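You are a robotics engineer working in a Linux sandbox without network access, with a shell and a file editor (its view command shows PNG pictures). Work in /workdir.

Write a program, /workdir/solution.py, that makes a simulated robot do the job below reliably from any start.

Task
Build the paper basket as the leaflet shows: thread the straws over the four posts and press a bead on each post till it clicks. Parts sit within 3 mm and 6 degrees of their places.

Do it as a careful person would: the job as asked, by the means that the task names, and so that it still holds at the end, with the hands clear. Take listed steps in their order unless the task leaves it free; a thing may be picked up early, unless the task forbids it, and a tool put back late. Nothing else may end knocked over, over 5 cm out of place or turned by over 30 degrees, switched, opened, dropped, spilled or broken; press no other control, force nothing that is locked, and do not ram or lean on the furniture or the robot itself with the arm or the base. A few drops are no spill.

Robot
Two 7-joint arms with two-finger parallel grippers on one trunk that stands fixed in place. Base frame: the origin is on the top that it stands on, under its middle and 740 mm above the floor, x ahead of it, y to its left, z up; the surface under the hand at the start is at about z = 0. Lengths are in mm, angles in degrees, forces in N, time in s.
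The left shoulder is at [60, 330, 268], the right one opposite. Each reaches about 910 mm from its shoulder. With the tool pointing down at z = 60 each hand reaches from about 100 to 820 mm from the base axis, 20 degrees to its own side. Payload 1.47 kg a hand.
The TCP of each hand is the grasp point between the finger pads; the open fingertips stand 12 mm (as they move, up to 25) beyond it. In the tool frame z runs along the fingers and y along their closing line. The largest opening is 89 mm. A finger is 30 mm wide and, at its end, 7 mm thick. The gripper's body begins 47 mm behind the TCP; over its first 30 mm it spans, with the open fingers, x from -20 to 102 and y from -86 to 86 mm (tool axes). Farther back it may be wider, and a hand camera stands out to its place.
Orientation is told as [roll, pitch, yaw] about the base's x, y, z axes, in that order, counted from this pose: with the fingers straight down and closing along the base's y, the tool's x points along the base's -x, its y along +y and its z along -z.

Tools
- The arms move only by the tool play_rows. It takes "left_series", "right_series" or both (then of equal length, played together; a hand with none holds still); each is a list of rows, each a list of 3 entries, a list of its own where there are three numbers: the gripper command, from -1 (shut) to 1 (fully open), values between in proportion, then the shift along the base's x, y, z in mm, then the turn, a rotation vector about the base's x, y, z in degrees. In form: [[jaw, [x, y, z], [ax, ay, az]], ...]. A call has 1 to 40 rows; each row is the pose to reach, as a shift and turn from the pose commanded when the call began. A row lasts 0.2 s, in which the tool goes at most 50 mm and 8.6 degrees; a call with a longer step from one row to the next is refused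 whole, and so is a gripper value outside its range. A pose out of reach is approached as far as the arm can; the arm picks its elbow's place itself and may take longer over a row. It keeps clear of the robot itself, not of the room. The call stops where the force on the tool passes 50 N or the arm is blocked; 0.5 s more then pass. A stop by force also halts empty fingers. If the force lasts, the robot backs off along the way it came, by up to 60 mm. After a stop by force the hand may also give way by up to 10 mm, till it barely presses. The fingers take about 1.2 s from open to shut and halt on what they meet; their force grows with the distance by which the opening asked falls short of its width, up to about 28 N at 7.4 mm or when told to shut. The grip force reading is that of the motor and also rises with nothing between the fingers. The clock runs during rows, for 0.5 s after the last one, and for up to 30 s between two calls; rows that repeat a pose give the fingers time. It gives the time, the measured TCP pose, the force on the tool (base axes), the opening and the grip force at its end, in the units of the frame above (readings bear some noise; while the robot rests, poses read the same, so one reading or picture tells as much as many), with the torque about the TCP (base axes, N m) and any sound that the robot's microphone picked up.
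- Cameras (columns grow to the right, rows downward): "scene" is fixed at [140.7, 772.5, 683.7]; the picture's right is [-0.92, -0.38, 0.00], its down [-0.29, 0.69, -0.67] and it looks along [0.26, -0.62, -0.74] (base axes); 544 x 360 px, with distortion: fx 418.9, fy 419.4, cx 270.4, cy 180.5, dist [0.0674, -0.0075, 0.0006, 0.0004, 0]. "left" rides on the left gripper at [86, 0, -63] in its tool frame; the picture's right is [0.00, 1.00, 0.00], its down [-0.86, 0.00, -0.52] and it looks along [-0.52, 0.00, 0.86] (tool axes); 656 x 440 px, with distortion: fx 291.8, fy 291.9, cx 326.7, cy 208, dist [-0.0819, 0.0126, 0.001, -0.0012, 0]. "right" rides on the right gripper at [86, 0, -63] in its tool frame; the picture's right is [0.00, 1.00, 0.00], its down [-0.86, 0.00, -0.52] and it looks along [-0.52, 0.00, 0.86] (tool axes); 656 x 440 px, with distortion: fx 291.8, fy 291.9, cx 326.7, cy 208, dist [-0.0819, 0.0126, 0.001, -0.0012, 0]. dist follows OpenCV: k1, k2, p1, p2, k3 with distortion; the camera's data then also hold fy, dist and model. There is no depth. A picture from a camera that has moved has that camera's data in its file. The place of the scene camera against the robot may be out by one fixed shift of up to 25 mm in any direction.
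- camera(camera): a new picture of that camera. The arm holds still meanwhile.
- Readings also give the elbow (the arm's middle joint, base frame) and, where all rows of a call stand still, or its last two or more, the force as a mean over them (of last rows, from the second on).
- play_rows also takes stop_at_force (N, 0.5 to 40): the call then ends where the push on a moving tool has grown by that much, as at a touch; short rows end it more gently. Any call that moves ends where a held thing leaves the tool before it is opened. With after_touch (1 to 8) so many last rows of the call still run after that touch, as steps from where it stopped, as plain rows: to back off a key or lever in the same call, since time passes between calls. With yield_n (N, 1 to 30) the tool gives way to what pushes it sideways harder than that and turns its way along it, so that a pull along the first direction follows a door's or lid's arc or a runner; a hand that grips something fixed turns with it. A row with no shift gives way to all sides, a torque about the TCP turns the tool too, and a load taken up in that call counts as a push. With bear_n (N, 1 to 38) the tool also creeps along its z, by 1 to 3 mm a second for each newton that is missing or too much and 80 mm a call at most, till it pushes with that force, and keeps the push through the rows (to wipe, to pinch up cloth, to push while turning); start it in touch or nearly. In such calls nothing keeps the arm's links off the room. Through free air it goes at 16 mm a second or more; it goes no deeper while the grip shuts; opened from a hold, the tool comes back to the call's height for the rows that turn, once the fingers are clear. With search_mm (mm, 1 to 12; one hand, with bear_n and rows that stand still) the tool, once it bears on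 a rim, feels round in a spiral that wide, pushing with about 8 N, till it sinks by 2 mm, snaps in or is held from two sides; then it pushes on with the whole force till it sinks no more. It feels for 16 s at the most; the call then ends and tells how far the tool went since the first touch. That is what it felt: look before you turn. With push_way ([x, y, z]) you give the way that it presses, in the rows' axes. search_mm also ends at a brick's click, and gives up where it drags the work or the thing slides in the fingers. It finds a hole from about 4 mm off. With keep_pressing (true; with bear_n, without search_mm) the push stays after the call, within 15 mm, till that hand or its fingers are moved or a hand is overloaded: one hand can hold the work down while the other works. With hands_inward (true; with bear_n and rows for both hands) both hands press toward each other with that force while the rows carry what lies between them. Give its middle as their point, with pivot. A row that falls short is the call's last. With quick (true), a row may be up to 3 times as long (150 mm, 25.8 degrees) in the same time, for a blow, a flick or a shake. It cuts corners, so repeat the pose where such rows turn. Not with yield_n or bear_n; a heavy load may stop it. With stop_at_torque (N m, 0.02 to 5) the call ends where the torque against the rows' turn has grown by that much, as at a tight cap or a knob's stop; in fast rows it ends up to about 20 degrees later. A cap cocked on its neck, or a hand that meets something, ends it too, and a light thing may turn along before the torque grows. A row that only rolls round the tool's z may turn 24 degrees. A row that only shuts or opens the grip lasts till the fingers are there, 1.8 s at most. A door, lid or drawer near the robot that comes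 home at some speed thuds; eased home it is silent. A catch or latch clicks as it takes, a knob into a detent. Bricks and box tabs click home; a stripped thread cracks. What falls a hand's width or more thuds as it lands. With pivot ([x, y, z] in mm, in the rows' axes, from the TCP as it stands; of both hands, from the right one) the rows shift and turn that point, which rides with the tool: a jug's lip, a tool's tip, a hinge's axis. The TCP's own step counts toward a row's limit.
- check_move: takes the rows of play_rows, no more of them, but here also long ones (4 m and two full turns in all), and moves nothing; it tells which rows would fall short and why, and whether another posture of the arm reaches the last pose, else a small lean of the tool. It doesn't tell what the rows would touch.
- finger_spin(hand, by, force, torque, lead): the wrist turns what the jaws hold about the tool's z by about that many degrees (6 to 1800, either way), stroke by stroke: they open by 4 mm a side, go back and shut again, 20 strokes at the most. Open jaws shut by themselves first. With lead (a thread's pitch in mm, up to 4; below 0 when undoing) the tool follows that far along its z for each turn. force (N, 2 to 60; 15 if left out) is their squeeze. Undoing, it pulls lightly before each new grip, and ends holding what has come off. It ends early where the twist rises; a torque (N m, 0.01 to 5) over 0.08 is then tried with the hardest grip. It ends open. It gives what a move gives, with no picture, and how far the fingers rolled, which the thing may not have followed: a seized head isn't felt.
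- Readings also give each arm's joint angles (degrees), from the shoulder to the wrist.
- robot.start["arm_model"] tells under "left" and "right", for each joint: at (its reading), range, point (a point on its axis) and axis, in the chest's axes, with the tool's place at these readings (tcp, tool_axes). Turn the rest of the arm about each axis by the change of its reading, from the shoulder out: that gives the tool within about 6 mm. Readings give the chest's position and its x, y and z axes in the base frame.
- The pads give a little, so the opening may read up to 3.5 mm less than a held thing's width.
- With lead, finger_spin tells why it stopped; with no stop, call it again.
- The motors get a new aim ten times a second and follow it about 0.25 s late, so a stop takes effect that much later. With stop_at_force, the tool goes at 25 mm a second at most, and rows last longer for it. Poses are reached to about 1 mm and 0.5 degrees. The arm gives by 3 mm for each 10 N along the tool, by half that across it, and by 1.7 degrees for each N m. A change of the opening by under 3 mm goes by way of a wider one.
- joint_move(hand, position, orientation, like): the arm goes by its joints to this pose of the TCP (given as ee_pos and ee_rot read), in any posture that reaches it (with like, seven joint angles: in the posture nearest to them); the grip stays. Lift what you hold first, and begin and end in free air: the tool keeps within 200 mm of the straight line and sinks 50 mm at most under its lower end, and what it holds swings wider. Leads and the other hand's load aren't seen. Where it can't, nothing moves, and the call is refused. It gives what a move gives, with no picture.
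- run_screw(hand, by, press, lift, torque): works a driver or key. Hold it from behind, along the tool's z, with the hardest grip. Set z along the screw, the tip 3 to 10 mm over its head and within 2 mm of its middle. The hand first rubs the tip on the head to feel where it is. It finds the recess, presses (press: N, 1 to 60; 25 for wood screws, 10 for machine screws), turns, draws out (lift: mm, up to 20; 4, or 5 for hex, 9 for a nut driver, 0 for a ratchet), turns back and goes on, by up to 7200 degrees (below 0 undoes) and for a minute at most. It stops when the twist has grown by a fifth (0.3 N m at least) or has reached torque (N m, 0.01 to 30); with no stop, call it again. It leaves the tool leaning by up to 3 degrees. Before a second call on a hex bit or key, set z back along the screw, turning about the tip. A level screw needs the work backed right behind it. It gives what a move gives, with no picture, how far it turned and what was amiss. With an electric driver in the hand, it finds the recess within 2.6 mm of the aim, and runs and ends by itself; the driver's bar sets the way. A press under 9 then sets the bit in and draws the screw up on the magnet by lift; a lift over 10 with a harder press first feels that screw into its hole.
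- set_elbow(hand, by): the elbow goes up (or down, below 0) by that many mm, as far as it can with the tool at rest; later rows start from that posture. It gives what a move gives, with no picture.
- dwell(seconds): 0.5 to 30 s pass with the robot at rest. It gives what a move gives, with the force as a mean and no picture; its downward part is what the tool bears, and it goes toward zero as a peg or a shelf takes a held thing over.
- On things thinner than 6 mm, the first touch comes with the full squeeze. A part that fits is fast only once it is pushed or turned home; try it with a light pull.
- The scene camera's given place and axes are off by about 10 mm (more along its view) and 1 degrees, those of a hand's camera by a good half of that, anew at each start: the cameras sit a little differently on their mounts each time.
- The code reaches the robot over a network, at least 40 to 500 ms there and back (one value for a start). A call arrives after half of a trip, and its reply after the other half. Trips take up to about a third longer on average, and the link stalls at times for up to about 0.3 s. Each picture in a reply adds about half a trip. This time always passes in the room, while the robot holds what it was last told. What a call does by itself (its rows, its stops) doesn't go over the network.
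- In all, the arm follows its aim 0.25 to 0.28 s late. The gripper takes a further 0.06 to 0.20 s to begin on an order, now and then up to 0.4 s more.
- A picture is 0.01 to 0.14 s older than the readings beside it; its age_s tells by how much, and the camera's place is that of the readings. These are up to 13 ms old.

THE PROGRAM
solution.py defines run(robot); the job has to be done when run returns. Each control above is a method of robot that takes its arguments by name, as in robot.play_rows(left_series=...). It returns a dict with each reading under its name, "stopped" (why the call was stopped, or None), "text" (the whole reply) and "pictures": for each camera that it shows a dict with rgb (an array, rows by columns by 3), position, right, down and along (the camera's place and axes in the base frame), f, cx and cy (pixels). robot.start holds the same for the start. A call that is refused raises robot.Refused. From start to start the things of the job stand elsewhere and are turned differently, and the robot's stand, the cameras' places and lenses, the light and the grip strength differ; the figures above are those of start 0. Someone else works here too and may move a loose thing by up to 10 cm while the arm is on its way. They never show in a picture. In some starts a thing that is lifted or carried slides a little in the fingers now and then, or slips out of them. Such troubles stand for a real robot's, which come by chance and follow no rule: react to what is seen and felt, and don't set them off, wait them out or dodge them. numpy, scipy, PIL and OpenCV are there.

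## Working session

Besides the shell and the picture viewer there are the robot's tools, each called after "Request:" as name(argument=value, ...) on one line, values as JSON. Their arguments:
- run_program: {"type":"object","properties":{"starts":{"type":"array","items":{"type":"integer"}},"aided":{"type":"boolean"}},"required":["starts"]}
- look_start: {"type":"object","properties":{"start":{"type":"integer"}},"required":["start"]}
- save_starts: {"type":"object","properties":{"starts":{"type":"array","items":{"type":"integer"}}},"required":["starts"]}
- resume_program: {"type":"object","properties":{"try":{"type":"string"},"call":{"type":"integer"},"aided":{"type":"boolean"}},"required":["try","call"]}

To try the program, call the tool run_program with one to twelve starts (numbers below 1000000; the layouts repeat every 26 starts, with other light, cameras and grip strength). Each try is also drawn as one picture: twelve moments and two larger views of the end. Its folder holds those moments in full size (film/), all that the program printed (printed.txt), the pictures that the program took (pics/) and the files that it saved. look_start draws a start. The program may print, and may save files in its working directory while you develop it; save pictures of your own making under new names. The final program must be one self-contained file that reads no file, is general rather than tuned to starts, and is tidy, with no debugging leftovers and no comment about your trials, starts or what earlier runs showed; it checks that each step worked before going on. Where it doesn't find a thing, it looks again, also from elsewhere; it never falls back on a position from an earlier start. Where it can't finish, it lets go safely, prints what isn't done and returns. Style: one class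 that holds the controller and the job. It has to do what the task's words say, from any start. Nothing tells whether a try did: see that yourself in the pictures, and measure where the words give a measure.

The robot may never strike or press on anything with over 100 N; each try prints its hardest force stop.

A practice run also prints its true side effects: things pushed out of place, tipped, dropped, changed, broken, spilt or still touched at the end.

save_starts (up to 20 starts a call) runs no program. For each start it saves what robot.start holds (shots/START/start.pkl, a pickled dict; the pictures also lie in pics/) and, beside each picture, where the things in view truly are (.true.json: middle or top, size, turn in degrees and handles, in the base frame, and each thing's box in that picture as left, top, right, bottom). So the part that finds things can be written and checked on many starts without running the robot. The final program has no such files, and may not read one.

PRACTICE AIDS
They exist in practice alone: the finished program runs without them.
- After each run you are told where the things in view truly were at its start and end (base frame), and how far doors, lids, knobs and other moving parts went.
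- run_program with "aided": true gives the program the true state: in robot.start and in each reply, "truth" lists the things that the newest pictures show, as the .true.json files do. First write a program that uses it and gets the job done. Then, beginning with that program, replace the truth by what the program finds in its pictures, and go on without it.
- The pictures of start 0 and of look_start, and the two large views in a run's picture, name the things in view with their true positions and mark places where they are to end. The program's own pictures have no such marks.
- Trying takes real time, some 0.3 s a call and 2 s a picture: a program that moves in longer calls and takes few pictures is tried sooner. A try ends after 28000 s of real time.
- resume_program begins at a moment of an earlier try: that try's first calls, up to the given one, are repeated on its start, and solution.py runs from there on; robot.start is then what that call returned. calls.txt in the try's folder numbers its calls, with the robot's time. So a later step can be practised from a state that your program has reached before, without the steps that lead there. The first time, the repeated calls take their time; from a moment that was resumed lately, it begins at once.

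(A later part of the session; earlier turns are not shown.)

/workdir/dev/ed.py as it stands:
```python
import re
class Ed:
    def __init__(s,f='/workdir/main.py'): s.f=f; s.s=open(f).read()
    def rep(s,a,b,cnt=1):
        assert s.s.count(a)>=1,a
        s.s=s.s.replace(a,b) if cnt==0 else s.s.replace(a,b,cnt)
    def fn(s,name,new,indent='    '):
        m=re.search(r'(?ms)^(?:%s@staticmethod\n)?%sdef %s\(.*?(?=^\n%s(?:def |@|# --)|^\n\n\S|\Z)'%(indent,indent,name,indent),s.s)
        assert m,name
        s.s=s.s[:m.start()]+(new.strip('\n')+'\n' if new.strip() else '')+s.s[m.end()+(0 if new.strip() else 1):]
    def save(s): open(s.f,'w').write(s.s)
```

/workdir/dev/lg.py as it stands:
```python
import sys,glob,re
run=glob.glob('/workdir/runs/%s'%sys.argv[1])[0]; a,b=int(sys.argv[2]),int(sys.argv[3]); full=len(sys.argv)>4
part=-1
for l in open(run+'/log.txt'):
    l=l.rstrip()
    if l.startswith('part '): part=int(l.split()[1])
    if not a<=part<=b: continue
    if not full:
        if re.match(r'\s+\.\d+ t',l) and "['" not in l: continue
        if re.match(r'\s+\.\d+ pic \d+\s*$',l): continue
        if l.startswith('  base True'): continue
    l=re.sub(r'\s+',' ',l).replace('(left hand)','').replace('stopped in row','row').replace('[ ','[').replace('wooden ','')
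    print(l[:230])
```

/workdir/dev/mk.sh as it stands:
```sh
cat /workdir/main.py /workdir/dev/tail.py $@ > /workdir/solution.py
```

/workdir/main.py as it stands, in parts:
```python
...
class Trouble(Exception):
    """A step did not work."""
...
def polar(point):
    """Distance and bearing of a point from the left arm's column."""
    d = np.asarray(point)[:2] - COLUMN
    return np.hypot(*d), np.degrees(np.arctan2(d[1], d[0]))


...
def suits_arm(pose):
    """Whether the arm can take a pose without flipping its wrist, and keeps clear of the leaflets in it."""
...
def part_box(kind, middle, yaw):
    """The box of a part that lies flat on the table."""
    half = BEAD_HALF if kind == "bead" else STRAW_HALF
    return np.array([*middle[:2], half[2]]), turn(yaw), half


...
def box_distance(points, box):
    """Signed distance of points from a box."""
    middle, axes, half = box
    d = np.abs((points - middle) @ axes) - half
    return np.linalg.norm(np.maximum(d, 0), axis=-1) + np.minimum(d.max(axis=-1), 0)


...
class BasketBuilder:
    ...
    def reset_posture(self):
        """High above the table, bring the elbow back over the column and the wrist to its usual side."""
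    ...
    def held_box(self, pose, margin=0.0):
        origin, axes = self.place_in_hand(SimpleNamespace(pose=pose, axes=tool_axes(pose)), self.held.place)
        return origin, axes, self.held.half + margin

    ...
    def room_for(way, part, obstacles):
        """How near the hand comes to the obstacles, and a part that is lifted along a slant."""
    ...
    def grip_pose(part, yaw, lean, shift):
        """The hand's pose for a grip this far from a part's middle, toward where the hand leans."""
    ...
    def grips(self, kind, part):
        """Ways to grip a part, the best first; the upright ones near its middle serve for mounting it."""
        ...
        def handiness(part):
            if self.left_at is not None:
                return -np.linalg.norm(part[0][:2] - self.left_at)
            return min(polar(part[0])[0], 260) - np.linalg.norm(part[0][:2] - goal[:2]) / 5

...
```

```bash
cd /workdir/dev && python3 - <<'E'
from ed import Ed
e=Ed()
e.rep('''        spans += [((-15, side * gap, tip - 24), (15, side * (gap + 7.5), tip)),
                  ((-16, side * gap, tip - 50), (16, side * (gap + 15), tip - 20)),
''','''        spans += [((-15, side * gap, tip - 24), (15, side * (gap + 8.5), tip)),
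                  ((-16, side * gap, tip - 50), (16, side * (gap + 15), tip - 14)),
''')
e.rep('''# The table: the leaflets lean back from its far side, and another kit lies on the right.
LEAFLET_X, OTHER_KIT_Y = 430.0, -45.0''','''# The table: the robot stands at its near side, leaflets lean back from the far one, and another kit lies on the right.
STAND_X, LEAFLET_X, OTHER_KIT_Y = 20.0, 430.0, -45.0''')
e.rep("return [part_box(kind, middle, yaw) for middle, yaw in found]","return [part_box(kind, middle, yaw) for middle, yaw in found if middle[0] > STAND_X]")
e.fn('choose_grip','''
    def choose_grip(self, kind, part):
        joints = self.reading["left_joint angles"]
        ways = self.grips(kind, part)[:30]
        for reset in (abs(joints[2]) > 65 or joints[5] < 0, True):
            if reset:
                self.reset_posture()
            for way in filter(self.in_reach, ways):
                return way
        self.missed.append(self.grip_pose(part, 0, 0, 0))
        raise Trouble(f"a {kind} part lies out of reach")
''')
e.rep('''        def handiness(part):
            if self.left_at is not None:
                return -np.linalg.norm(part[0][:2] - self.left_at)
            return min(polar(part[0])[0], 260) - np.linalg.norm(part[0][:2] - goal[:2]) / 5
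''','''        def handiness(part):
            misses = sum(box_distance(pose[:3], part) < 30 for pose in self.missed)
            if self.left_at is not None:
                return -np.linalg.norm(part[0][:2] - self.left_at) - 100 * misses
            return min(polar(part[0])[0], 260) - np.linalg.norm(part[0][:2] - goal[:2]) / 5 - 100 * misses
''')
e.rep('''                part = self.held_box(way.pose)
                if self.room_for(way, part, self.obstacles(part)) > 5:
                    yield way
''','''                part = part_box(self.held.kind, point, yaw)
                again = SimpleNamespace(pose=self.grip_pose(part, yaw, 0, 0), opening=way.opening + 12, slant=0)
                obstacles = self.obstacles(part)
                if suits_arm(again.pose) and min(self.room_for(hand, part, obstacles) for hand in (way, again)) > 5:
                    yield way
''')
e.save()
E
cd .. && python3 -c "import main"; python3 dev/lg.py 018_start27 8 11 | grep -v "^part\|HELD\|pressed True\|share 1\|snap" | cut -c1-150
```

```text
 posture [97.1, -44.1, -68.1, 150.3, -47.7, 60.3, 66.6]
 posture now [3.7, -41.7, -2.7, 140.3, -1.7, 81.6, 2.0]
 take teal [378.3 42.7 5.5] 101.4 grip [378.3 42.7 27. -258.6 0. 0. ] shift 0 op 26.0 slant 0 cost 18.1
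! part 8: DROP in call 1 row 6/7
! part 8: a part slipped out of the fingers
 .152 pic 34 ['teal straw [389. 222. 58.] y-88.0 t0']
 stray (array([389.3, 221.9, 57.7]), np.float64(-88.6), np.float64(0.6))
 take teal [389.3 221.9 57.7] -88.6 grip [389.3 221.9 79.2 -268.6 0. 0. ] shift 0 op 26.0 slant 0 cost 0.8
 LAY DOWN [0.2 0. 21.7 0.6 0. ] 13.2
 .170 t374 [254.5, 135.9, 27.0] [0.2, -0.5, 91.1] Fz 0.4 op 12.5 force=3 ['row 12 : touch']
 .173 pic 40 ['teal straw [254. 136. 6.] y-89.0 t0']
 take teal [253.8 138.5 5.5] 91.1 grip [253.8 138.5 27. -268.9 0. 0. ] shift 0 op 26.0 slant 0 cost 2.0
 in hand [-0.2 0. 21.1 0. 0. ] [2.5 -0.2 21.1 0.5 -0. ] 61/63@0
! part 8: DROP in call 2 row 1/1
! part 8: a part slipped out of the fingers
 .191 pic 45 ['teal straw [402. 225. 58.] y-88.0 t0']
 stray (array([402.4, 224.8, 58.4]), np.float64(-88.1), np.float64(0.4))
 .204 t456 [402.7, 224.8, 87.0] [0.0, -0.1, 91.7] Fz -1.1 op 0.0 force=5 ['row 9 : touch']
 take teal [432.8 448.9 5.5] 101.6 grip [432.8 448.9 27. -258.4 0. 0. ] shift 0 op 26.0 slant 0 cost 9.7
 in hand [0.5 0. 21.6 0. 0. ] [2.6 -0.2 21.6 0.2 -0. ] 59/63@0
 .216 t481 [302.0, 225.2, 79.0] [-0.1, -0.1, 91.8] Fz -0.4 op 12.8 force=5 ['row 4 : touch']
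 .219 pic 53 ['teal straw [302. 223. 58.] y-88.0 t0']
 take bead [286.9 326.2 7.5] 0.0 grip [291.3 322.1 27. -223.4 0. 0. ] shift -6 op 30.0 slant 0 cost 0.8
 in hand [-6.7 0. 18.9 0. 0. ] [-4.5 -0.1 18.9 -0. 0. ] 24/24@-0
 .232 pic 56 ['blue straw [303. 221. 14.] y-88.0 t0', 'bead [404. 174. 71.] y162.0 t0']
 take bead [234. 323.2 7.5] 0.0 grip [235. 325. 31.1 -298.6 35. 0. ] shift 0 op 30.0 slant 1 cost 50.9
 LAY DOWN [-12.2 0. 20.5 -35. 0. ] 17.4
 .241 t539 [286.8, 371.6, 55.2] [0.0, 35.1, 61.5] Fz 0.0 op 0.1 force=3 ['row 10 : the held thing left the tool']
! part 11: a part slipped out of the fingers
 .246 pic 58 ['bead [286. 370. 8.] y21.0 t0']
 stray None
 take bead [286.1 368.9 7.5] 0.0 grip [285.9 374.9 27. -88.5 0. 0. ] shift -6 op 30.0 slant 0 cost 0.3
! part 11: DROP in call 1 row 22/24
! part 11: a part slipped out of the fingers
 .272 pic 67 ['bead [365. 311. 8.] y-155.0 t0']
 stray None
 take bead [365.2 308.9 7.5] 0.0 grip [365.1 314.9 27. -88.5 0. 0. ] shift -6 op 30.0 slant 0 cost 0.3
 in hand [-5.1 0. 20.2 0. 0. ] [-2.9 -0.1 20.2 -0. -0. ] 24/24@-0
 .299 pic 77 ['purple straw [404. 224. 36.] y-88.0 t0', 'bead [402. 274. 71.] y25.0 t0']
```

```bash
cd /workdir && rm -rf runs/00* runs/01[0-3]* && sh dev/mk.sh && df -h /workdir | tail -1
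```

```text
/dev/vda        252G  1.8G   80G   3% /
```

Request:
run_program(starts=[28,29,30,31,32,33,34,35,36,37,38,39], aided=true)

```text
start 28: the program ran to its end; ended at 541 s after 279 calls; force stops 0; side effects: none; picture: runs/019_start28/film.png
truly, at the start (base frame, mm): basket base middle [327.0, 247.0, 38.0], turned -92.0 degrees; blue straw middle [316.0, 31.0, 6.0], turned -78.0 degrees; blue straw middle [259.0, 420.0, 6.0], turned -87.0 degrees; black straw middle [365.0, 427.0, 6.0], turned -90.0 degrees; black straw middle [177.0, 50.0, 6.0], turned -84.0 degrees; purple straw middle [195.0, 398.0, 6.0], turned -122.0 degrees; purple straw middle [435.0, 41.0, 6.0], turned -82.0 degrees; black straw middle [237.0, 49.0, 6.0], turned -96.0 degrees; black straw middle [310.0, 448.0, 6.0], turned -72.0 degrees; teal straw middle [428.0, 453.0, 6.0], turned -101.0 degrees; teal straw middle [391.0, 80.0, 6.0], turned -88.0 degrees; wooden bead middle [232.0, 309.0, 8.0], turned 22.0 degrees; wooden bead middle [319.0, 153.0, 8.0], turned -8.0 degrees; wooden bead middle [185.0, 240.0, 8.0], turned -19.0 degrees; wooden bead middle [215.0, 200.0, 8.0], turned 19.0 degrees; bearing block middle [473.0, -85.0, 14.0], turned -83.0 degrees
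truly, at the end (base frame, mm): basket base middle [329.0, 250.0, 38.0], turned -92.0 degrees; blue straw middle [378.0, 248.0, 14.0], turned -92.0 degrees; blue straw middle [279.0, 252.0, 14.0], turned -92.0 degrees; black straw middle [331.0, 300.0, 25.0], turned -2.0 degrees; black straw middle [327.0, 200.0, 47.0], turned -3.0 degrees; purple straw middle [279.0, 252.0, 36.0], turned -92.0 degrees; purple straw middle [379.0, 247.0, 36.0], turned -92.0 degrees; black straw middle [326.0, 200.0, 25.0], turned -2.0 degrees; black straw middle [331.0, 300.0, 47.0], turned 178.0 degrees; teal straw middle [279.0, 251.0, 58.0], turned -93.0 degrees; teal straw middle [378.0, 247.0, 58.0], turned -92.0 degrees; wooden bead middle [281.0, 302.0, 71.0], turned 22.0 degrees; wooden bead middle [381.0, 298.0, 71.0], turned 178.0 degrees; wooden bead middle [277.0, 202.0, 71.0], turned -3.0 degrees; wooden bead middle [377.0, 198.0, 71.0], turned 88.0 degrees; leaflet middle [593.0, 224.0, 133.0], turned -89.0 degrees
! part 2: not mounted

start 29: the program ran to its end; ended at 729 s after 369 calls; force stops 0; side effects: none; picture: runs/019_start29/film.png
truly, at the start (base frame, mm): basket base middle [385.0, 242.0, 38.0], turned -108.0 degrees; blue straw middle [311.0, 43.0, 6.0], turned -84.0 degrees; blue straw middle [152.0, 305.0, 6.0], turned -83.0 degrees; black straw middle [379.0, 433.0, 6.0], turned -92.0 degrees; black straw middle [192.0, 78.0, 6.0], turned -121.0 degrees; purple straw middle [261.0, 463.0, 6.0], turned -77.0 degrees; purple straw middle [479.0, 52.0, 6.0], turned -81.0 degrees; black straw middle [256.0, 62.0, 6.0], turned -91.0 degrees; black straw middle [318.0, 405.0, 6.0], turned -103.0 degrees; teal straw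 middle [468.0, 432.0, 6.0], turned -114.0 degrees; teal straw middle [400.0, 35.0, 6.0], turned -90.0 degrees; wooden bead middle [259.0, 230.0, 8.0], turned 20.0 degrees; wooden bead middle [255.0, 311.0, 8.0], turned 14.0 degrees; wooden bead middle [265.0, 192.0, 8.0], turned -23.0 degrees; wooden bead middle [202.0, 227.0, 8.0], turned 5.0 degrees; bearing block middle [473.0, -85.0, 14.0], turned -83.0 degrees
truly, at the end (base frame, mm): basket base middle [386.0, 241.0, 38.0], turned -110.0 degrees; blue straw middle [433.0, 224.0, 14.0], turned -110.0 degrees; blue straw middle [340.0, 259.0, 14.0], turned -110.0 degrees; black straw middle [404.0, 288.0, 47.0], turned -20.0 degrees; black straw middle [369.0, 195.0, 47.0], turned 160.0 degrees; purple straw middle [340.0, 259.0, 36.0], turned -110.0 degrees; purple straw middle [433.0, 224.0, 36.0], turned -110.0 degrees; black straw middle [369.0, 195.0, 25.0], turned -20.0 degrees; black straw middle [404.0, 288.0, 25.0], turned -20.0 degrees; teal straw middle [340.0, 259.0, 58.0], turned -110.0 degrees; teal straw middle [433.0, 225.0, 58.0], turned -110.0 degrees; wooden bead middle [357.0, 306.0, 71.0], turned -19.0 degrees; wooden bead middle [416.0, 177.0, 71.0], turned -157.0 degrees; wooden bead middle [451.0, 271.0, 71.0], turned -109.0 degrees; wooden bead middle [322.0, 212.0, 71.0], turned -111.0 degrees; leaflet middle [616.0, 219.0, 133.0], turned -91.0 degrees
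! part 13: not mounted
! part 13: not mounted
! part 13: not mounted
! part 13: a bead part does not show in its place
! part 13: not mounted

start 30: the program ran to its end; ended at 556 s after 274 calls; force stops 0; side effects: none; picture: runs/019_start30/film.png
truly, at the start (base frame, mm): basket base middle [317.0, 217.0, 38.0], turned -90.0 degrees; blue straw middle [334.0, 55.0, 6.0], turned -91.0 degrees; blue straw middle [172.0, 359.0, 6.0], turned -84.0 degrees; black straw middle [349.0, 422.0, 6.0], turned -91.0 degrees; black straw middle [122.0, 199.0, 6.0], turned -99.0 degrees; purple straw middle [268.0, 383.0, 6.0], turned -81.0 degrees; purple straw middle [415.0, 75.0, 6.0], turned -89.0 degrees; black straw middle [215.0, 59.0, 6.0], turned -76.0 degrees; black straw middle [317.0, 411.0, 6.0], turned -89.0 degrees; teal straw middle [412.0, 382.0, 6.0], turned -95.0 degrees; teal straw middle [381.0, 20.0, 6.0], turned -93.0 degrees; wooden bead middle [169.0, 230.0, 8.0], turned 12.0 degrees; wooden bead middle [185.0, 174.0, 8.0], turned 27.0 degrees; wooden bead middle [290.0, 120.0, 8.0], turned 0.0 degrees; wooden bead middle [275.0, 77.0, 8.0], turned 5.0 degrees; bearing block middle [473.0, -85.0, 14.0], turned -83.0 degrees
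truly, at the end (base frame, mm): basket base middle [317.0, 217.0, 38.0], turned -90.0 degrees; blue straw middle [367.0, 217.0, 14.0], turned -90.0 degrees; blue straw middle [267.0, 218.0, 14.0], turned -90.0 degrees; black straw middle [317.0, 267.0, 47.0], turned 1.0 degrees; black straw middle [317.0, 167.0, 47.0], turned 0.0 degrees; purple straw middle [267.0, 217.0, 36.0], turned -90.0 degrees; purple straw middle [367.0, 217.0, 36.0], turned -90.0 degrees; black straw middle [317.0, 168.0, 25.0], turned 0.0 degrees; black straw middle [317.0, 267.0, 25.0], turned 0.0 degrees; teal straw middle [366.0, 218.0, 58.0], turned -90.0 degrees; teal straw middle [267.0, 218.0, 58.0], turned -90.0 degrees; wooden bead middle [267.0, 167.0, 71.0], turned 47.0 degrees; wooden bead middle [267.0, 267.0, 71.0], turned -1.0 degrees; wooden bead middle [367.0, 167.0, 71.0], turned 180.0 degrees; wooden bead middle [367.0, 267.0, 71.0], turned 163.0 degrees; leaflet middle [581.0, 258.0, 133.0], turned -103.0 degrees
! part 8: a part slipped out of the fingers

start 31: the program ran to its end; ended at 613 s after 272 calls; force stops 0; side effects: none; picture: runs/019_start31/film.png
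truly, at the start (base frame, mm): basket base middle [311.0, 236.0, 38.0], turned -90.0 degrees; blue straw middle [330.0, 68.0, 6.0], turned -88.0 degrees; blue straw middle [270.0, 400.0, 6.0], turned -80.0 degrees; black straw middle [358.0, 419.0, 6.0], turned -90.0 degrees; black straw middle [124.0, 164.0, 6.0], turned -96.0 degrees; purple straw middle [148.0, 384.0, 6.0], turned -97.0 degrees; purple straw middle [426.0, 125.0, 6.0], turned -74.0 degrees; black straw middle [264.0, 41.0, 6.0], turned -70.0 degrees; black straw middle [311.0, 446.0, 6.0], turned -91.0 degrees; teal straw middle [420.0, 359.0, 6.0], turned -106.0 degrees; teal straw middle [378.0, 50.0, 6.0], turned -93.0 degrees; wooden bead middle [197.0, 325.0, 8.0], turned -12.0 degrees; wooden bead middle [204.0, 257.0, 8.0], turned 18.0 degrees; wooden bead middle [186.0, 182.0, 8.0], turned -23.0 degrees; wooden bead middle [199.0, 144.0, 8.0], turned 6.0 degrees; leaflet middle [617.0, 171.0, 133.0], turned -94.0 degrees
truly, at the end (base frame, mm): basket base middle [313.0, 235.0, 38.0], turned -90.0 degrees; blue straw middle [364.0, 235.0, 14.0], turned -90.0 degrees; blue straw middle [263.0, 234.0, 14.0], turned -90.0 degrees; black straw middle [313.0, 285.0, 25.0], turned 0.0 degrees; black straw middle [314.0, 186.0, 47.0], turned 0.0 degrees; purple straw middle [263.0, 235.0, 36.0], turned -90.0 degrees; purple straw middle [364.0, 235.0, 36.0], turned -90.0 degrees; black straw middle [313.0, 185.0, 25.0], turned 0.0 degrees; black straw middle [313.0, 285.0, 47.0], turned -179.0 degrees; teal straw middle [363.0, 235.0, 58.0], turned -90.0 degrees; teal straw middle [263.0, 235.0, 58.0], turned -90.0 degrees; wooden bead middle [263.0, 185.0, 71.0], turned -163.0 degrees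; wooden bead middle [263.0, 285.0, 71.0], turned -146.0 degrees; wooden bead middle [363.0, 285.0, 71.0], turned 46.0 degrees; wooden bead middle [363.0, 185.0, 71.0], turned 91.0 degrees; drive roller middle [272.0, -120.0, 21.0], turned 180.0 degrees

start 32: the program ran to its end; ended at 598 s after 295 calls; force stops 0; side effects: none; picture: runs/019_start32/film.png
truly, at the start (base frame, mm): basket base middle [352.0, 238.0, 38.0], turned -96.0 degrees; blue straw middle [326.0, 68.0, 6.0], turned -95.0 degrees; blue straw middle [273.0, 406.0, 6.0], turned -96.0 degrees; black straw middle [365.0, 450.0, 6.0], turned -84.0 degrees; black straw middle [138.0, 168.0, 6.0], turned -120.0 degrees; purple straw middle [177.0, 385.0, 6.0], turned -88.0 degrees; purple straw middle [414.0, 71.0, 6.0], turned -96.0 degrees; black straw middle [274.0, 47.0, 6.0], turned -105.0 degrees; black straw middle [312.0, 453.0, 6.0], turned -91.0 degrees; teal straw middle [475.0, 399.0, 6.0], turned -89.0 degrees; teal straw middle [364.0, 61.0, 6.0], turned -90.0 degrees; wooden bead middle [160.0, 261.0, 8.0], turned 12.0 degrees; wooden bead middle [234.0, 333.0, 8.0], turned -4.0 degrees; wooden bead middle [232.0, 251.0, 8.0], turned -18.0 degrees; wooden bead middle [241.0, 158.0, 8.0], turned -20.0 degrees; leaflet middle [602.0, 199.0, 133.0], turned -91.0 degrees
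truly, at the end (base frame, mm): basket base middle [353.0, 237.0, 38.0], turned -97.0 degrees; blue straw middle [402.0, 232.0, 14.0], turned -96.0 degrees; blue straw middle [304.0, 243.0, 14.0], turned -97.0 degrees; black straw middle [358.0, 287.0, 25.0], turned 174.0 degrees; black straw middle [348.0, 188.0, 47.0], turned -6.0 degrees; purple straw middle [304.0, 243.0, 36.0], turned -97.0 degrees; purple straw middle [403.0, 231.0, 36.0], turned -96.0 degrees; black straw middle [348.0, 188.0, 25.0], turned -7.0 degrees; black straw middle [359.0, 287.0, 47.0], turned -7.0 degrees; teal straw middle [303.0, 243.0, 58.0], turned -97.0 degrees; teal straw middle [402.0, 232.0, 58.0], turned -97.0 degrees; wooden bead middle [297.0, 193.0, 71.0], turned -96.0 degrees; wooden bead middle [309.0, 293.0, 71.0], turned 7.0 degrees; wooden bead middle [408.0, 281.0, 71.0], turned 174.0 degrees; wooden bead middle [397.0, 182.0, 71.0], turned 84.0 degrees; leaflet middle [602.0, 199.0, 133.0], turned -91.0 degrees
! part 1: the fingers missed a blue part

start 33: the program ran to its end; ended at 631 s after 275 calls; force stops 0; side effects: none; picture: runs/019_start33/film.png
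truly, at the start (base frame, mm): basket base middle [361.0, 247.0, 38.0], turned -81.0 degrees; blue straw middle [327.0, 56.0, 6.0], turned -84.0 degrees; blue straw middle [275.0, 466.0, 6.0], turned -83.0 degrees; black straw middle [371.0, 445.0, 6.0], turned -96.0 degrees; black straw middle [107.0, 172.0, 6.0], turned -120.0 degrees; purple straw middle [155.0, 386.0, 6.0], turned -79.0 degrees; purple straw middle [438.0, 82.0, 6.0], turned -117.0 degrees; black straw middle [255.0, 91.0, 6.0], turned -89.0 degrees; black straw middle [333.0, 448.0, 6.0], turned -90.0 degrees; teal straw middle [428.0, 416.0, 6.0], turned -85.0 degrees; teal straw middle [369.0, 79.0, 6.0], turned -83.0 degrees; wooden bead middle [311.0, 357.0, 8.0], turned 2.0 degrees; wooden bead middle [175.0, 271.0, 8.0], turned 23.0 degrees; wooden bead middle [252.0, 245.0, 8.0], turned -9.0 degrees; wooden bead middle [188.0, 167.0, 8.0], turned 2.0 degrees; leaflet middle [596.0, 211.0, 133.0], turned -91.0 degrees
truly, at the end (base frame, mm): basket base middle [365.0, 248.0, 38.0], turned -82.0 degrees; blue straw middle [414.0, 254.0, 14.0], turned -82.0 degrees; blue straw middle [316.0, 240.0, 14.0], turned -82.0 degrees; black straw middle [358.0, 297.0, 25.0], turned 8.0 degrees; black straw middle [372.0, 198.0, 47.0], turned 8.0 degrees; purple straw middle [316.0, 240.0, 36.0], turned -82.0 degrees; purple straw middle [415.0, 254.0, 36.0], turned -81.0 degrees; black straw middle [372.0, 199.0, 25.0], turned 8.0 degrees; black straw middle [358.0, 297.0, 47.0], turned 8.0 degrees; teal straw middle [414.0, 255.0, 58.0], turned -82.0 degrees; teal straw middle [316.0, 241.0, 58.0], turned -82.0 degrees; wooden bead middle [422.0, 205.0, 71.0], turned 166.0 degrees; wooden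 bead middle [323.0, 191.0, 71.0], turned 20.0 degrees; wooden bead middle [407.0, 304.0, 71.0], turned -98.0 degrees; wooden bead middle [308.0, 290.0, 71.0], turned 9.0 degrees; leaflet middle [596.0, 211.0, 133.0], turned -91.0 degrees
! part 1: a part slipped out of the fingers

start 34: the program ran to its end; ended at 589 s after 284 calls; force stops 0; side effects: none; picture: runs/019_start34/film.png
truly, at the start (base frame, mm): basket base middle [342.0, 235.0, 38.0], turned -97.0 degrees; blue straw middle [308.0, 68.0, 6.0], turned -85.0 degrees; blue straw middle [273.0, 399.0, 6.0], turned -84.0 degrees; black straw middle [370.0, 389.0, 6.0], turned -86.0 degrees; black straw middle [127.0, 182.0, 6.0], turned -113.0 degrees; purple straw middle [201.0, 454.0, 6.0], turned -74.0 degrees; purple straw middle [448.0, 151.0, 6.0], turned -98.0 degrees; black straw middle [242.0, 66.0, 6.0], turned -85.0 degrees; black straw middle [318.0, 432.0, 6.0], turned -90.0 degrees; teal straw middle [480.0, 427.0, 6.0], turned -82.0 degrees; teal straw middle [355.0, 54.0, 6.0], turned -100.0 degrees; wooden bead middle [222.0, 352.0, 8.0], turned 23.0 degrees; wooden bead middle [213.0, 283.0, 8.0], turned -7.0 degrees; wooden bead middle [185.0, 192.0, 8.0], turned -32.0 degrees; wooden bead middle [227.0, 238.0, 8.0], turned 11.0 degrees; bearing block middle [473.0, -85.0, 14.0], turned -83.0 degrees
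truly, at the end (base frame, mm): basket base middle [344.0, 234.0, 38.0], turned -97.0 degrees; blue straw middle [394.0, 228.0, 14.0], turned -97.0 degrees; blue straw middle [294.0, 240.0, 14.0], turned -96.0 degrees; black straw middle [350.0, 284.0, 25.0], turned -6.0 degrees; black straw middle [339.0, 185.0, 47.0], turned -7.0 degrees; purple straw middle [295.0, 240.0, 36.0], turned -96.0 degrees; purple straw middle [393.0, 229.0, 36.0], turned -96.0 degrees; black straw middle [338.0, 185.0, 25.0], turned -7.0 degrees; black straw middle [350.0, 284.0, 47.0], turned 173.0 degrees; teal straw middle [294.0, 240.0, 58.0], turned -97.0 degrees; teal straw middle [393.0, 228.0, 58.0], turned -96.0 degrees; wooden bead middle [288.0, 190.0, 71.0], turned -140.0 degrees; wooden bead middle [300.0, 290.0, 71.0], turned 174.0 degrees; wooden bead middle [399.0, 278.0, 71.0], turned 173.0 degrees; wooden bead middle [388.0, 179.0, 71.0], turned 39.0 degrees; leaflet middle [619.0, 333.0, 133.0], turned -93.0 degrees

start 35: the program ran to its end; ended at 523 s after 266 calls; force stops 0; side effects: none; picture: runs/019_start35/film.png
truly, at the start (base frame, mm): basket base middle [345.0, 242.0, 38.0], turned -100.0 degrees; blue straw middle [319.0, 68.0, 6.0], turned -98.0 degrees; blue straw middle [166.0, 337.0, 6.0], turned -112.0 degrees; black straw middle [362.0, 423.0, 6.0], turned -78.0 degrees; black straw middle [206.0, 34.0, 6.0], turned -77.0 degrees; purple straw middle [269.0, 463.0, 6.0], turned -104.0 degrees; purple straw middle [427.0, 27.0, 6.0], turned -87.0 degrees; black straw middle [269.0, 40.0, 6.0], turned -92.0 degrees; black straw middle [317.0, 411.0, 6.0], turned -89.0 degrees; teal straw middle [411.0, 455.0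, 6.0], turned -96.0 degrees; teal straw middle [362.0, 73.0, 6.0], turned -88.0 degrees; wooden bead middle [280.0, 357.0, 8.0], turned -15.0 degrees; wooden bead middle [225.0, 252.0, 8.0], turned -13.0 degrees; wooden bead middle [181.0, 184.0, 8.0], turned 6.0 degrees; wooden bead middle [221.0, 145.0, 8.0], turned 0.0 degrees; leaflet middle [583.0, 175.0, 133.0], turned -81.0 degrees
truly, at the end (base frame, mm): basket base middle [349.0, 241.0, 38.0], turned -102.0 degrees; blue straw middle [397.0, 230.0, 14.0], turned -102.0 degrees; blue straw middle [300.0, 251.0, 14.0], turned -102.0 degrees; black straw middle [359.0, 290.0, 47.0], turned 168.0 degrees; black straw middle [339.0, 193.0, 47.0], turned -12.0 degrees; purple straw middle [300.0, 251.0, 36.0], turned -102.0 degrees; purple straw middle [398.0, 230.0, 36.0], turned -102.0 degrees; black straw middle [339.0, 193.0, 25.0], turned -12.0 degrees; black straw middle [360.0, 290.0, 25.0], turned 168.0 degrees; teal straw middle [301.0, 252.0, 58.0], turned -102.0 degrees; teal straw middle [398.0, 231.0, 58.0], turned -102.0 degrees; wooden bead middle [408.0, 280.0, 71.0], turned 169.0 degrees; wooden bead middle [310.0, 300.0, 71.0], turned 167.0 degrees; wooden bead middle [290.0, 202.0, 71.0], turned -103.0 degrees; wooden bead middle [388.0, 182.0, 71.0], turned 178.0 degrees; leaflet middle [583.0, 175.0, 133.0], turned -81.0 degrees
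! part 1: a part slipped out of the fingers

start 36: the program ran to its end; ended at 636 s after 279 calls; force stops 0; side effects: none; picture: runs/019_start36/film.png
truly, at the start (base frame, mm): basket base middle [363.0, 254.0, 38.0], turned -93.0 degrees; blue straw middle [325.0, 100.0, 6.0], turned -95.0 degrees; blue straw middle [268.0, 420.0, 6.0], turned -80.0 degrees; black straw middle [364.0, 428.0, 6.0], turned -84.0 degrees; black straw middle [117.0, 112.0, 6.0], turned -59.0 degrees; purple straw middle [206.0, 459.0, 6.0], turned -105.0 degrees; purple straw middle [407.0, 77.0, 6.0], turned -90.0 degrees; black straw middle [267.0, 101.0, 6.0], turned -96.0 degrees; black straw middle [319.0, 406.0, 6.0], turned -96.0 degrees; teal straw middle [438.0, 456.0, 6.0], turned -98.0 degrees; teal straw middle [370.0, 52.0, 6.0], turned -93.0 degrees; wooden bead middle [181.0, 290.0, 8.0], turned 20.0 degrees; wooden bead middle [248.0, 322.0, 8.0], turned -15.0 degrees; wooden bead middle [197.0, 254.0, 8.0], turned -5.0 degrees; wooden bead middle [252.0, 268.0, 8.0], turned 13.0 degrees; leaflet middle [598.0, 195.0, 133.0], turned -96.0 degrees
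truly, at the end (base frame, mm): basket base middle [366.0, 252.0, 38.0], turned -93.0 degrees; blue straw middle [415.0, 250.0, 14.0], turned -93.0 degrees; blue straw middle [316.0, 254.0, 14.0], turned -93.0 degrees; black straw middle [368.0, 303.0, 47.0], turned 177.0 degrees; black straw middle [363.0, 203.0, 47.0], turned -3.0 degrees; purple straw middle [316.0, 256.0, 36.0], turned -93.0 degrees; purple straw middle [416.0, 250.0, 36.0], turned -93.0 degrees; black straw middle [363.0, 202.0, 25.0], turned -3.0 degrees; black straw middle [369.0, 302.0, 25.0], turned 177.0 degrees; teal straw middle [315.0, 256.0, 58.0], turned -93.0 degrees; teal straw middle [415.0, 250.0, 58.0], turned -93.0 degrees; wooden bead middle [313.0, 205.0, 71.0], turned 95.0 degrees; wooden bead middle [413.0, 200.0, 71.0], turned 167.0 degrees; wooden bead middle [318.0, 305.0, 71.0], turned 160.0 degrees; wooden bead middle [418.0, 300.0, 71.0], turned -62.0 degrees; leaflet middle [598.0, 195.0, 133.0], turned -96.0 degrees
! part 13: a part slipped out of the fingers

start 37: the program ran to its end; ended at 600 s after 312 calls; force stops 0; side effects: none; picture: runs/019_start37/film.png
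truly, at the start (base frame, mm): basket base middle [338.0, 235.0, 38.0], turned -70.0 degrees; blue straw middle [318.0, 62.0, 6.0], turned -97.0 degrees; blue straw middle [267.0, 405.0, 6.0], turned -89.0 degrees; black straw middle [351.0, 433.0, 6.0], turned -88.0 degrees; black straw middle [173.0, 38.0, 6.0], turned -115.0 degrees; purple straw middle [181.0, 436.0, 6.0], turned -55.0 degrees; purple straw middle [399.0, 47.0, 6.0], turned -90.0 degrees; black straw middle [251.0, 46.0, 6.0], turned -85.0 degrees; black straw middle [317.0, 411.0, 6.0], turned -89.0 degrees; teal straw middle [413.0, 415.0, 6.0], turned -81.0 degrees; teal straw middle [365.0, 39.0, 6.0], turned -91.0 degrees; wooden bead middle [160.0, 276.0, 8.0], turned 20.0 degrees; wooden bead middle [227.0, 330.0, 8.0], turned 13.0 degrees; wooden bead middle [226.0, 260.0, 8.0], turned -21.0 degrees; wooden bead middle [152.0, 234.0, 8.0], turned 23.0 degrees; leaflet middle [576.0, 219.0, 133.0], turned -81.0 degrees
truly, at the end (base frame, mm): basket base middle [342.0, 233.0, 38.0], turned -70.0 degrees; blue straw middle [389.0, 250.0, 14.0], turned 110.0 degrees; blue straw middle [295.0, 217.0, 14.0], turned -70.0 degrees; black straw middle [325.0, 280.0, 47.0], turned 20.0 degrees; black straw middle [359.0, 186.0, 47.0], turned 20.0 degrees; purple straw middle [295.0, 217.0, 36.0], turned -70.0 degrees; purple straw middle [389.0, 250.0, 36.0], turned 110.0 degrees; black straw middle [359.0, 186.0, 25.0], turned 20.0 degrees; black straw middle [325.0, 280.0, 25.0], turned 20.0 degrees; teal straw middle [389.0, 250.0, 58.0], turned 110.0 degrees; teal straw middle [295.0, 217.0, 58.0], turned -70.0 degrees; wooden bead middle [312.0, 169.0, 71.0], turned 19.0 degrees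; wooden bead middle [372.0, 297.0, 71.0], turned 64.0 degrees; wooden bead middle [406.0, 203.0, 71.0], turned 20.0 degrees; wooden bead middle [278.0, 264.0, 71.0], turned -24.0 degrees; leaflet middle [576.0, 219.0, 133.0], turned -81.0 degrees
! part 4: the fingers missed a purple part
! part 12: a part slipped out of the fingers

start 38: the program ran to its end; ended at 623 s after 303 calls; force stops 0; side effects: none; picture: runs/019_start38/film.png
truly, at the start (base frame, mm): basket base middle [315.0, 253.0, 38.0], turned -93.0 degrees; blue straw middle [324.0, 94.0, 6.0], turned -87.0 degrees; blue straw middle [183.0, 400.0, 6.0], turned -94.0 degrees; black straw middle [365.0, 430.0, 6.0], turned -99.0 degrees; black straw middle [145.0, 180.0, 6.0], turned -98.0 degrees; purple straw middle [254.0, 476.0, 6.0], turned -113.0 degrees; purple straw middle [429.0, 53.0, 6.0], turned -84.0 degrees; black straw middle [201.0, 60.0, 6.0], turned -95.0 degrees; black straw middle [322.0, 431.0, 6.0], turned -94.0 degrees; teal straw middle [435.0, 395.0, 6.0], turned -81.0 degrees; teal straw middle [384.0, 48.0, 6.0], turned -97.0 degrees; wooden bead middle [255.0, 389.0, 8.0], turned 8.0 degrees; wooden bead middle [185.0, 310.0, 8.0], turned 2.0 degrees; wooden bead middle [190.0, 205.0, 8.0], turned 24.0 degrees; wooden bead middle [275.0, 98.0, 8.0], turned 22.0 degrees; leaflet middle [574.0, 221.0, 133.0], turned -88.0 degrees
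truly, at the end (base frame, mm): basket base middle [319.0, 254.0, 38.0], turned -93.0 degrees; blue straw middle [368.0, 251.0, 14.0], turned -93.0 degrees; blue straw middle [269.0, 256.0, 14.0], turned -93.0 degrees; black straw middle [321.0, 304.0, 47.0], turned 177.0 degrees; black straw middle [316.0, 204.0, 47.0], turned -3.0 degrees; purple straw middle [268.0, 256.0, 36.0], turned -93.0 degrees; purple straw middle [369.0, 252.0, 36.0], turned -93.0 degrees; black straw middle [317.0, 203.0, 25.0], turned -3.0 degrees; black straw middle [321.0, 304.0, 25.0], turned 177.0 degrees; teal straw middle [369.0, 251.0, 58.0], turned -93.0 degrees; teal straw middle [269.0, 257.0, 58.0], turned -94.0 degrees; wooden bead middle [371.0, 301.0, 71.0], turned -92.0 degrees; wooden bead middle [266.0, 206.0, 71.0], turned -29.0 degrees; wooden bead middle [271.0, 306.0, 71.0], turned -136.0 degrees; wooden bead middle [366.0, 201.0, 71.0], turned -159.0 degrees; leaflet middle [574.0, 221.0, 133.0], turned -88.0 degrees
! part 12: the fingers missed a bead part
! part 13: the fingers missed a bead part

start 39: the program ran to its end; ended at 1197 s after 537 calls; force stops 0; side effects: none; picture: runs/019_start39/film.png
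truly, at the start (base frame, mm): basket base middle [353.0, 243.0, 38.0], turned -84.0 degrees; blue straw middle [324.0, 75.0, 6.0], turned -90.0 degrees; blue straw middle [167.0, 385.0, 6.0], turned -87.0 degrees; black straw middle [456.0, 339.0, 6.0], turned -94.0 degrees; black straw middle [152.0, 117.0, 6.0], turned -72.0 degrees; purple straw middle [218.0, 414.0, 6.0], turned -77.0 degrees; purple straw middle [465.0, 119.0, 6.0], turned -91.0 degrees; black straw middle [249.0, 38.0, 6.0], turned -52.0 degrees; black straw middle [359.0, 431.0, 6.0], turned -98.0 degrees; teal straw middle [409.0, 430.0, 6.0], turned -90.0 degrees; teal straw middle [385.0, 46.0, 6.0], turned -60.0 degrees; wooden bead middle [278.0, 389.0, 8.0], turned 25.0 degrees; wooden bead middle [190.0, 259.0, 8.0], turned 12.0 degrees; wooden bead middle [235.0, 226.0, 8.0], turned 29.0 degrees; wooden bead middle [253.0, 150.0, 8.0], turned 23.0 degrees; bearing block middle [408.0, -90.0, 14.0], turned -96.0 degrees
truly, at the end (base frame, mm): basket base middle [354.0, 243.0, 38.0], turned -84.0 degrees; blue straw middle [404.0, 249.0, 14.0], turned -84.0 degrees; blue straw middle [304.0, 237.0, 14.0], turned -84.0 degrees; black straw middle [456.0, 339.0, 6.0], turned -94.0 degrees; black straw middle [152.0, 117.0, 6.0], turned -72.0 degrees; purple straw middle [218.0, 414.0, 6.0], turned -77.0 degrees; purple straw middle [465.0, 119.0, 6.0], turned -91.0 degrees; black straw middle [249.0, 38.0, 6.0], turned -52.0 degrees; black straw middle [359.0, 431.0, 6.0], turned -98.0 degrees; teal straw middle [409.0, 430.0, 6.0], turned -90.0 degrees; teal straw middle [385.0, 46.0, 6.0], turned -60.0 degrees; wooden bead middle [278.0, 389.0, 8.0], turned 25.0 degrees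; wooden bead middle [190.0, 259.0, 8.0], turned 12.0 degrees; wooden bead middle [235.0, 226.0, 8.0], turned 29.0 degrees; wooden bead middle [253.0, 150.0, 8.0], turned 23.0 degrees; leaflet middle [587.0, 183.0, 133.0], turned -89.0 degrees
! part 2: the base is not where it was
! part 2: the base is not where it was
! part 2: the base is not where it was
! part 2: the base is not where it was
! part 2: the base is not where it was
! part 2: the base is not where it was
! part 2: the base is not where it was
! part 2: the base is not where it was
! part 2: the base is not where it was
! part 2: the base is not where it was
! part 2: the base is not where it was
! part 2: the base is not where it was
! part 2: the base is not where it was
! part 2: the base is not where it was
! part 2: the base is not where it was
! part 2: the base is not where it was
! part 2: the base is not where it was
! part 2: the base is not where it was
! part 2: the base is not where it was
! part 2: the base is not where it was
! part 2: the base is not where it was
! part 2: the base is not where it was
! part 2: the base is not where it was
! part 2: the base is not where it was
! part 2: the base is not where it was
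! part 2: the base is not where it was
Not done: the base is not where it was. Still to be mounted: black, black, purple, purple, black, black, teal,
```

```bash
cd /workdir && python3 dev/lg.py 019_start39 -1 2 f | grep -v "^ \.[0-9]* t" | sed -n 1,48p | cut -c1-150; grep -n "base False" runs/019*/log.txt | cut -c1-100 | head -5; echo; python3 dev/lg.py 019_start28 2 2 f | cut -c1-150 | head -40
```

```text
 .3 pic 1
 .5 pic 2
 .7 pic 3
 .9 pic 4
 .11 pic 5
 .13 pic 6
calibration [353.42 242.5 -83.64 -5.9 -0.79 -1.21 -0.2 0.19 0. ] True
part 0
 .16 pic 7
 base True [353. 242.5 -83.7] 149/171
 take blue [323.6 76. 5.5] 89.8 grip [323.6 76. 27. -270.2 0. 0. ] shift 0 op 26.0 slant 0 cost 2.0
 .21 pic 8 ['HELD [1.6 -0. 22.2] tilt 0']
 base True [353.4 243.4 -83.4] 253/260
 in hand [-0.1 0. 21.7 0. 0. ] [1.2 0.2 21.7 0.3 -0.1] 60/63@0
 pressed True -0.0
 .27 pic 9 ['blue straw [403. 249. 14.] y-84.0 t0']
 base True [354. 243.2 -83.5] 323/367
 share 0.67
part 1
 .30 pic 10
 base True [355.4 243.7 -83.4] 165/182
 take blue [166.9 383.4 5.5] 92.9 grip [165.2 417.9 29.6 -267.1 50. 0. ] shift 25 op 26.0 slant 1 cost 57.6
 LAY DOWN [3.8 0. 42. -50. 0. ] 13.1
 .39 pic 11 ['blue straw [298. 497. 6.] y-107.0 t0']
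 .42 pic 12
 take blue [297.5 496.2 5.5] 72.9 grip [297.5 496.2 27. -107.1 0. 0. ] shift 0 op 26.0 slant 0 cost 2.0
 .47 pic 13 ['HELD [1.3 -0.1 21.2] tilt 0']
 base True [353.9 242.8 -83.4] 239/245
 in hand [0.1 0. 21.2 0. 0. ] [1. 0.2 21.2 0.3 -0.1] 53/63@0
 pressed True -0.1
 .53 pic 14 ['blue straw [304. 237. 14.] y-84.0 t0']
 base True [354.7 242.6 -83.4] 300/318
 share 0.67
part 2
 .56 pic 15
 base False [354.7 242.6 -83.4] 66/110 62/110
! part 2: the base is not where it was
 .59 pic 16
 base True [354.2 242.9 -83.4] 268/269
 .61 pic 17
 .63 pic 18
 .65 pic 19
 .67 pic 20
 .69 pic 21
 stray None
 .71 pic 22
 .73 pic 23
 .76 pic 24
runs/019_start35/log.txt:259:  base False [ 348.   239.7 -100.1] 53/84 54/84
runs/019_start35/log.txt:265:  base False [ 348.   240.2 -100.3] 56/84 55/84
runs/019_start39/log.txt:71:  base False [354.7 242.6 -83.4] 66/110 62/110
runs/019_start39/log.txt:94:  base False [354.2 242.9 -83.4] 76/114 76/114
runs/019_start39/log.txt:117:  base False [354.2 242.8 -83.4] 73/111 69/111

part 2
 .47 t90 [364.7, 428.9, 120.8] [0.0, 0.4, 90.1] Fz 0.1 op 26.0
 .48 pic 14
 take black [365.3 428. 5.5] 90.1 grip [365.3 428. 27. -269.9 0. 0. ] shift 0 op 26.0 slant 0 cost 0.0
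 .49 t95 [364.5, 428.4, 26.4] [0.0, 0.3, 90.1] Fz -0.5 op 26.0 force=4
 .50 t97 [364.4, 428.4, 26.4] [0.0, 0.3, 90.1] Fz 0.0 op 13.5
 .51 t98 [364.8, 428.2, 119.2] [0.0, 0.3, 90.1] Fz 0.2 op 13.5
 .52 t102 [328.6, 284.7, 119.5] [0.2, 0.0, 177.5] Fz -0.8 op 12.6
 .53 pic 15 ['black straw [269. 287. 99.] y-2.0 t1']
 base True [325.8 247.6 -92.1] 219/228
 in hand [0.3 0. 20.9 0. 0. ] None 20/63@-8 20/63@-7
 .54 t103 [328.1, 284.2, 170.7] [0.2, 0.0, 177.4] Fz -0.2 op 12.6
! part 2: not mounted
 LAY DOWN [0.3 0. 20.9 0. 0. ] 13.5
 .56 t105 [319.5, 351.4, 169.5] [0.2, 0.0, 177.4] Fz -0.6 op 12.6
 .57 t112 [319.5, 352.7, 26.3] [-0.2, 0.1, 177.5] Fz 0.3 op 12.6 force=3 ['row 19 : touch']
 .58 t113 [319.5, 352.7, 26.3] [-0.2, 0.1, 177.5] Fz 0.6 op 26.6
 .59 t114 [320.3, 350.1, 118.5] [-0.2, 0.4, 177.4] Fz -0.2 op 26.6
 .60 pic 16 ['black straw [260. 355. 6.] y-2.0 t0']
 .62 t117 [309.8, 352.3, 119.4] [0.3, -0.1, 177.9] Fz 0.0 op 26.6
 .63 pic 17
 base True [325.9 247.6 -92.2] 276/282
 take black [258.5 355.7 5.5] 177.7 grip [308.5 353.6 27. -182.3 0. 0. ] shift -50 op 26.0 slant 0 cost 42.5
 .64 t122 [308.1, 353.4, 27.8] [0.3, -0.2, 177.9] Fz -0.4 op 26.6 force=4
 .65 t124 [308.1, 353.7, 27.8] [0.3, -0.1, 177.9] Fz 1.5 op 13.3
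 .66 t126 [306.0, 353.0, 122.2] [0.3, -0.1, 177.9] Fz 0.0 op 13.3
 LAY DOWN [-49.6 0. 22.4 0. 0. ] 13.3
 .68 t130 [360.2, 462.8, 120.7] [0.5, 0.1, -82.2] Fz 1.0 op 12.5
 .69 t135 [361.3, 462.4, 27.6] [0.6, 0.1, -82.3] Fz -0.1 op 12.5 force=3 ['row 12 : touch']
 .70 t136 [360.6, 463.0, 26.6] [0.3, -0.3, -82.3] Fz -0.3 op 26.6
 .71 t138 [361.7, 462.7, 117.5] [0.4, -0.2, -82.3] Fz -0.6 op 26.6
 .72 pic 18 ['black straw [368. 415. 6.] y98.0 t0']
 .74 t140 [366.9, 415.8, 121.9] [-0.2, 0.0, -82.3] Fz -1.3 op 26.6
 .75 pic 19
 base True [325.7 247.6 -92.3] 219/240
 take black [367.8 414. 5.5] 97.7 grip [367.8 414. 27. -82.3 0. 0. ] shift 0 op 26.0 slant 0 cost 0.0
 .76 t145 [368.5, 414.4, 26.9] [-0.4, -0.1, -82.2] Fz 0.0 op 26.6 force=4
 .77 t147 [369.0, 414.8, 26.9] [-0.4, -0.1, -82.2] Fz -0.2 op 12.8
 .78 t149 [365.0, 415.1, 121.5] [-0.3, -0.1, -82.2] Fz 0.9 op 12.8
 .79 t152 [328.2, 284.6, 118.9] [-0.4, 0.0, 178.0] Fz -0.3 op 12.8
```

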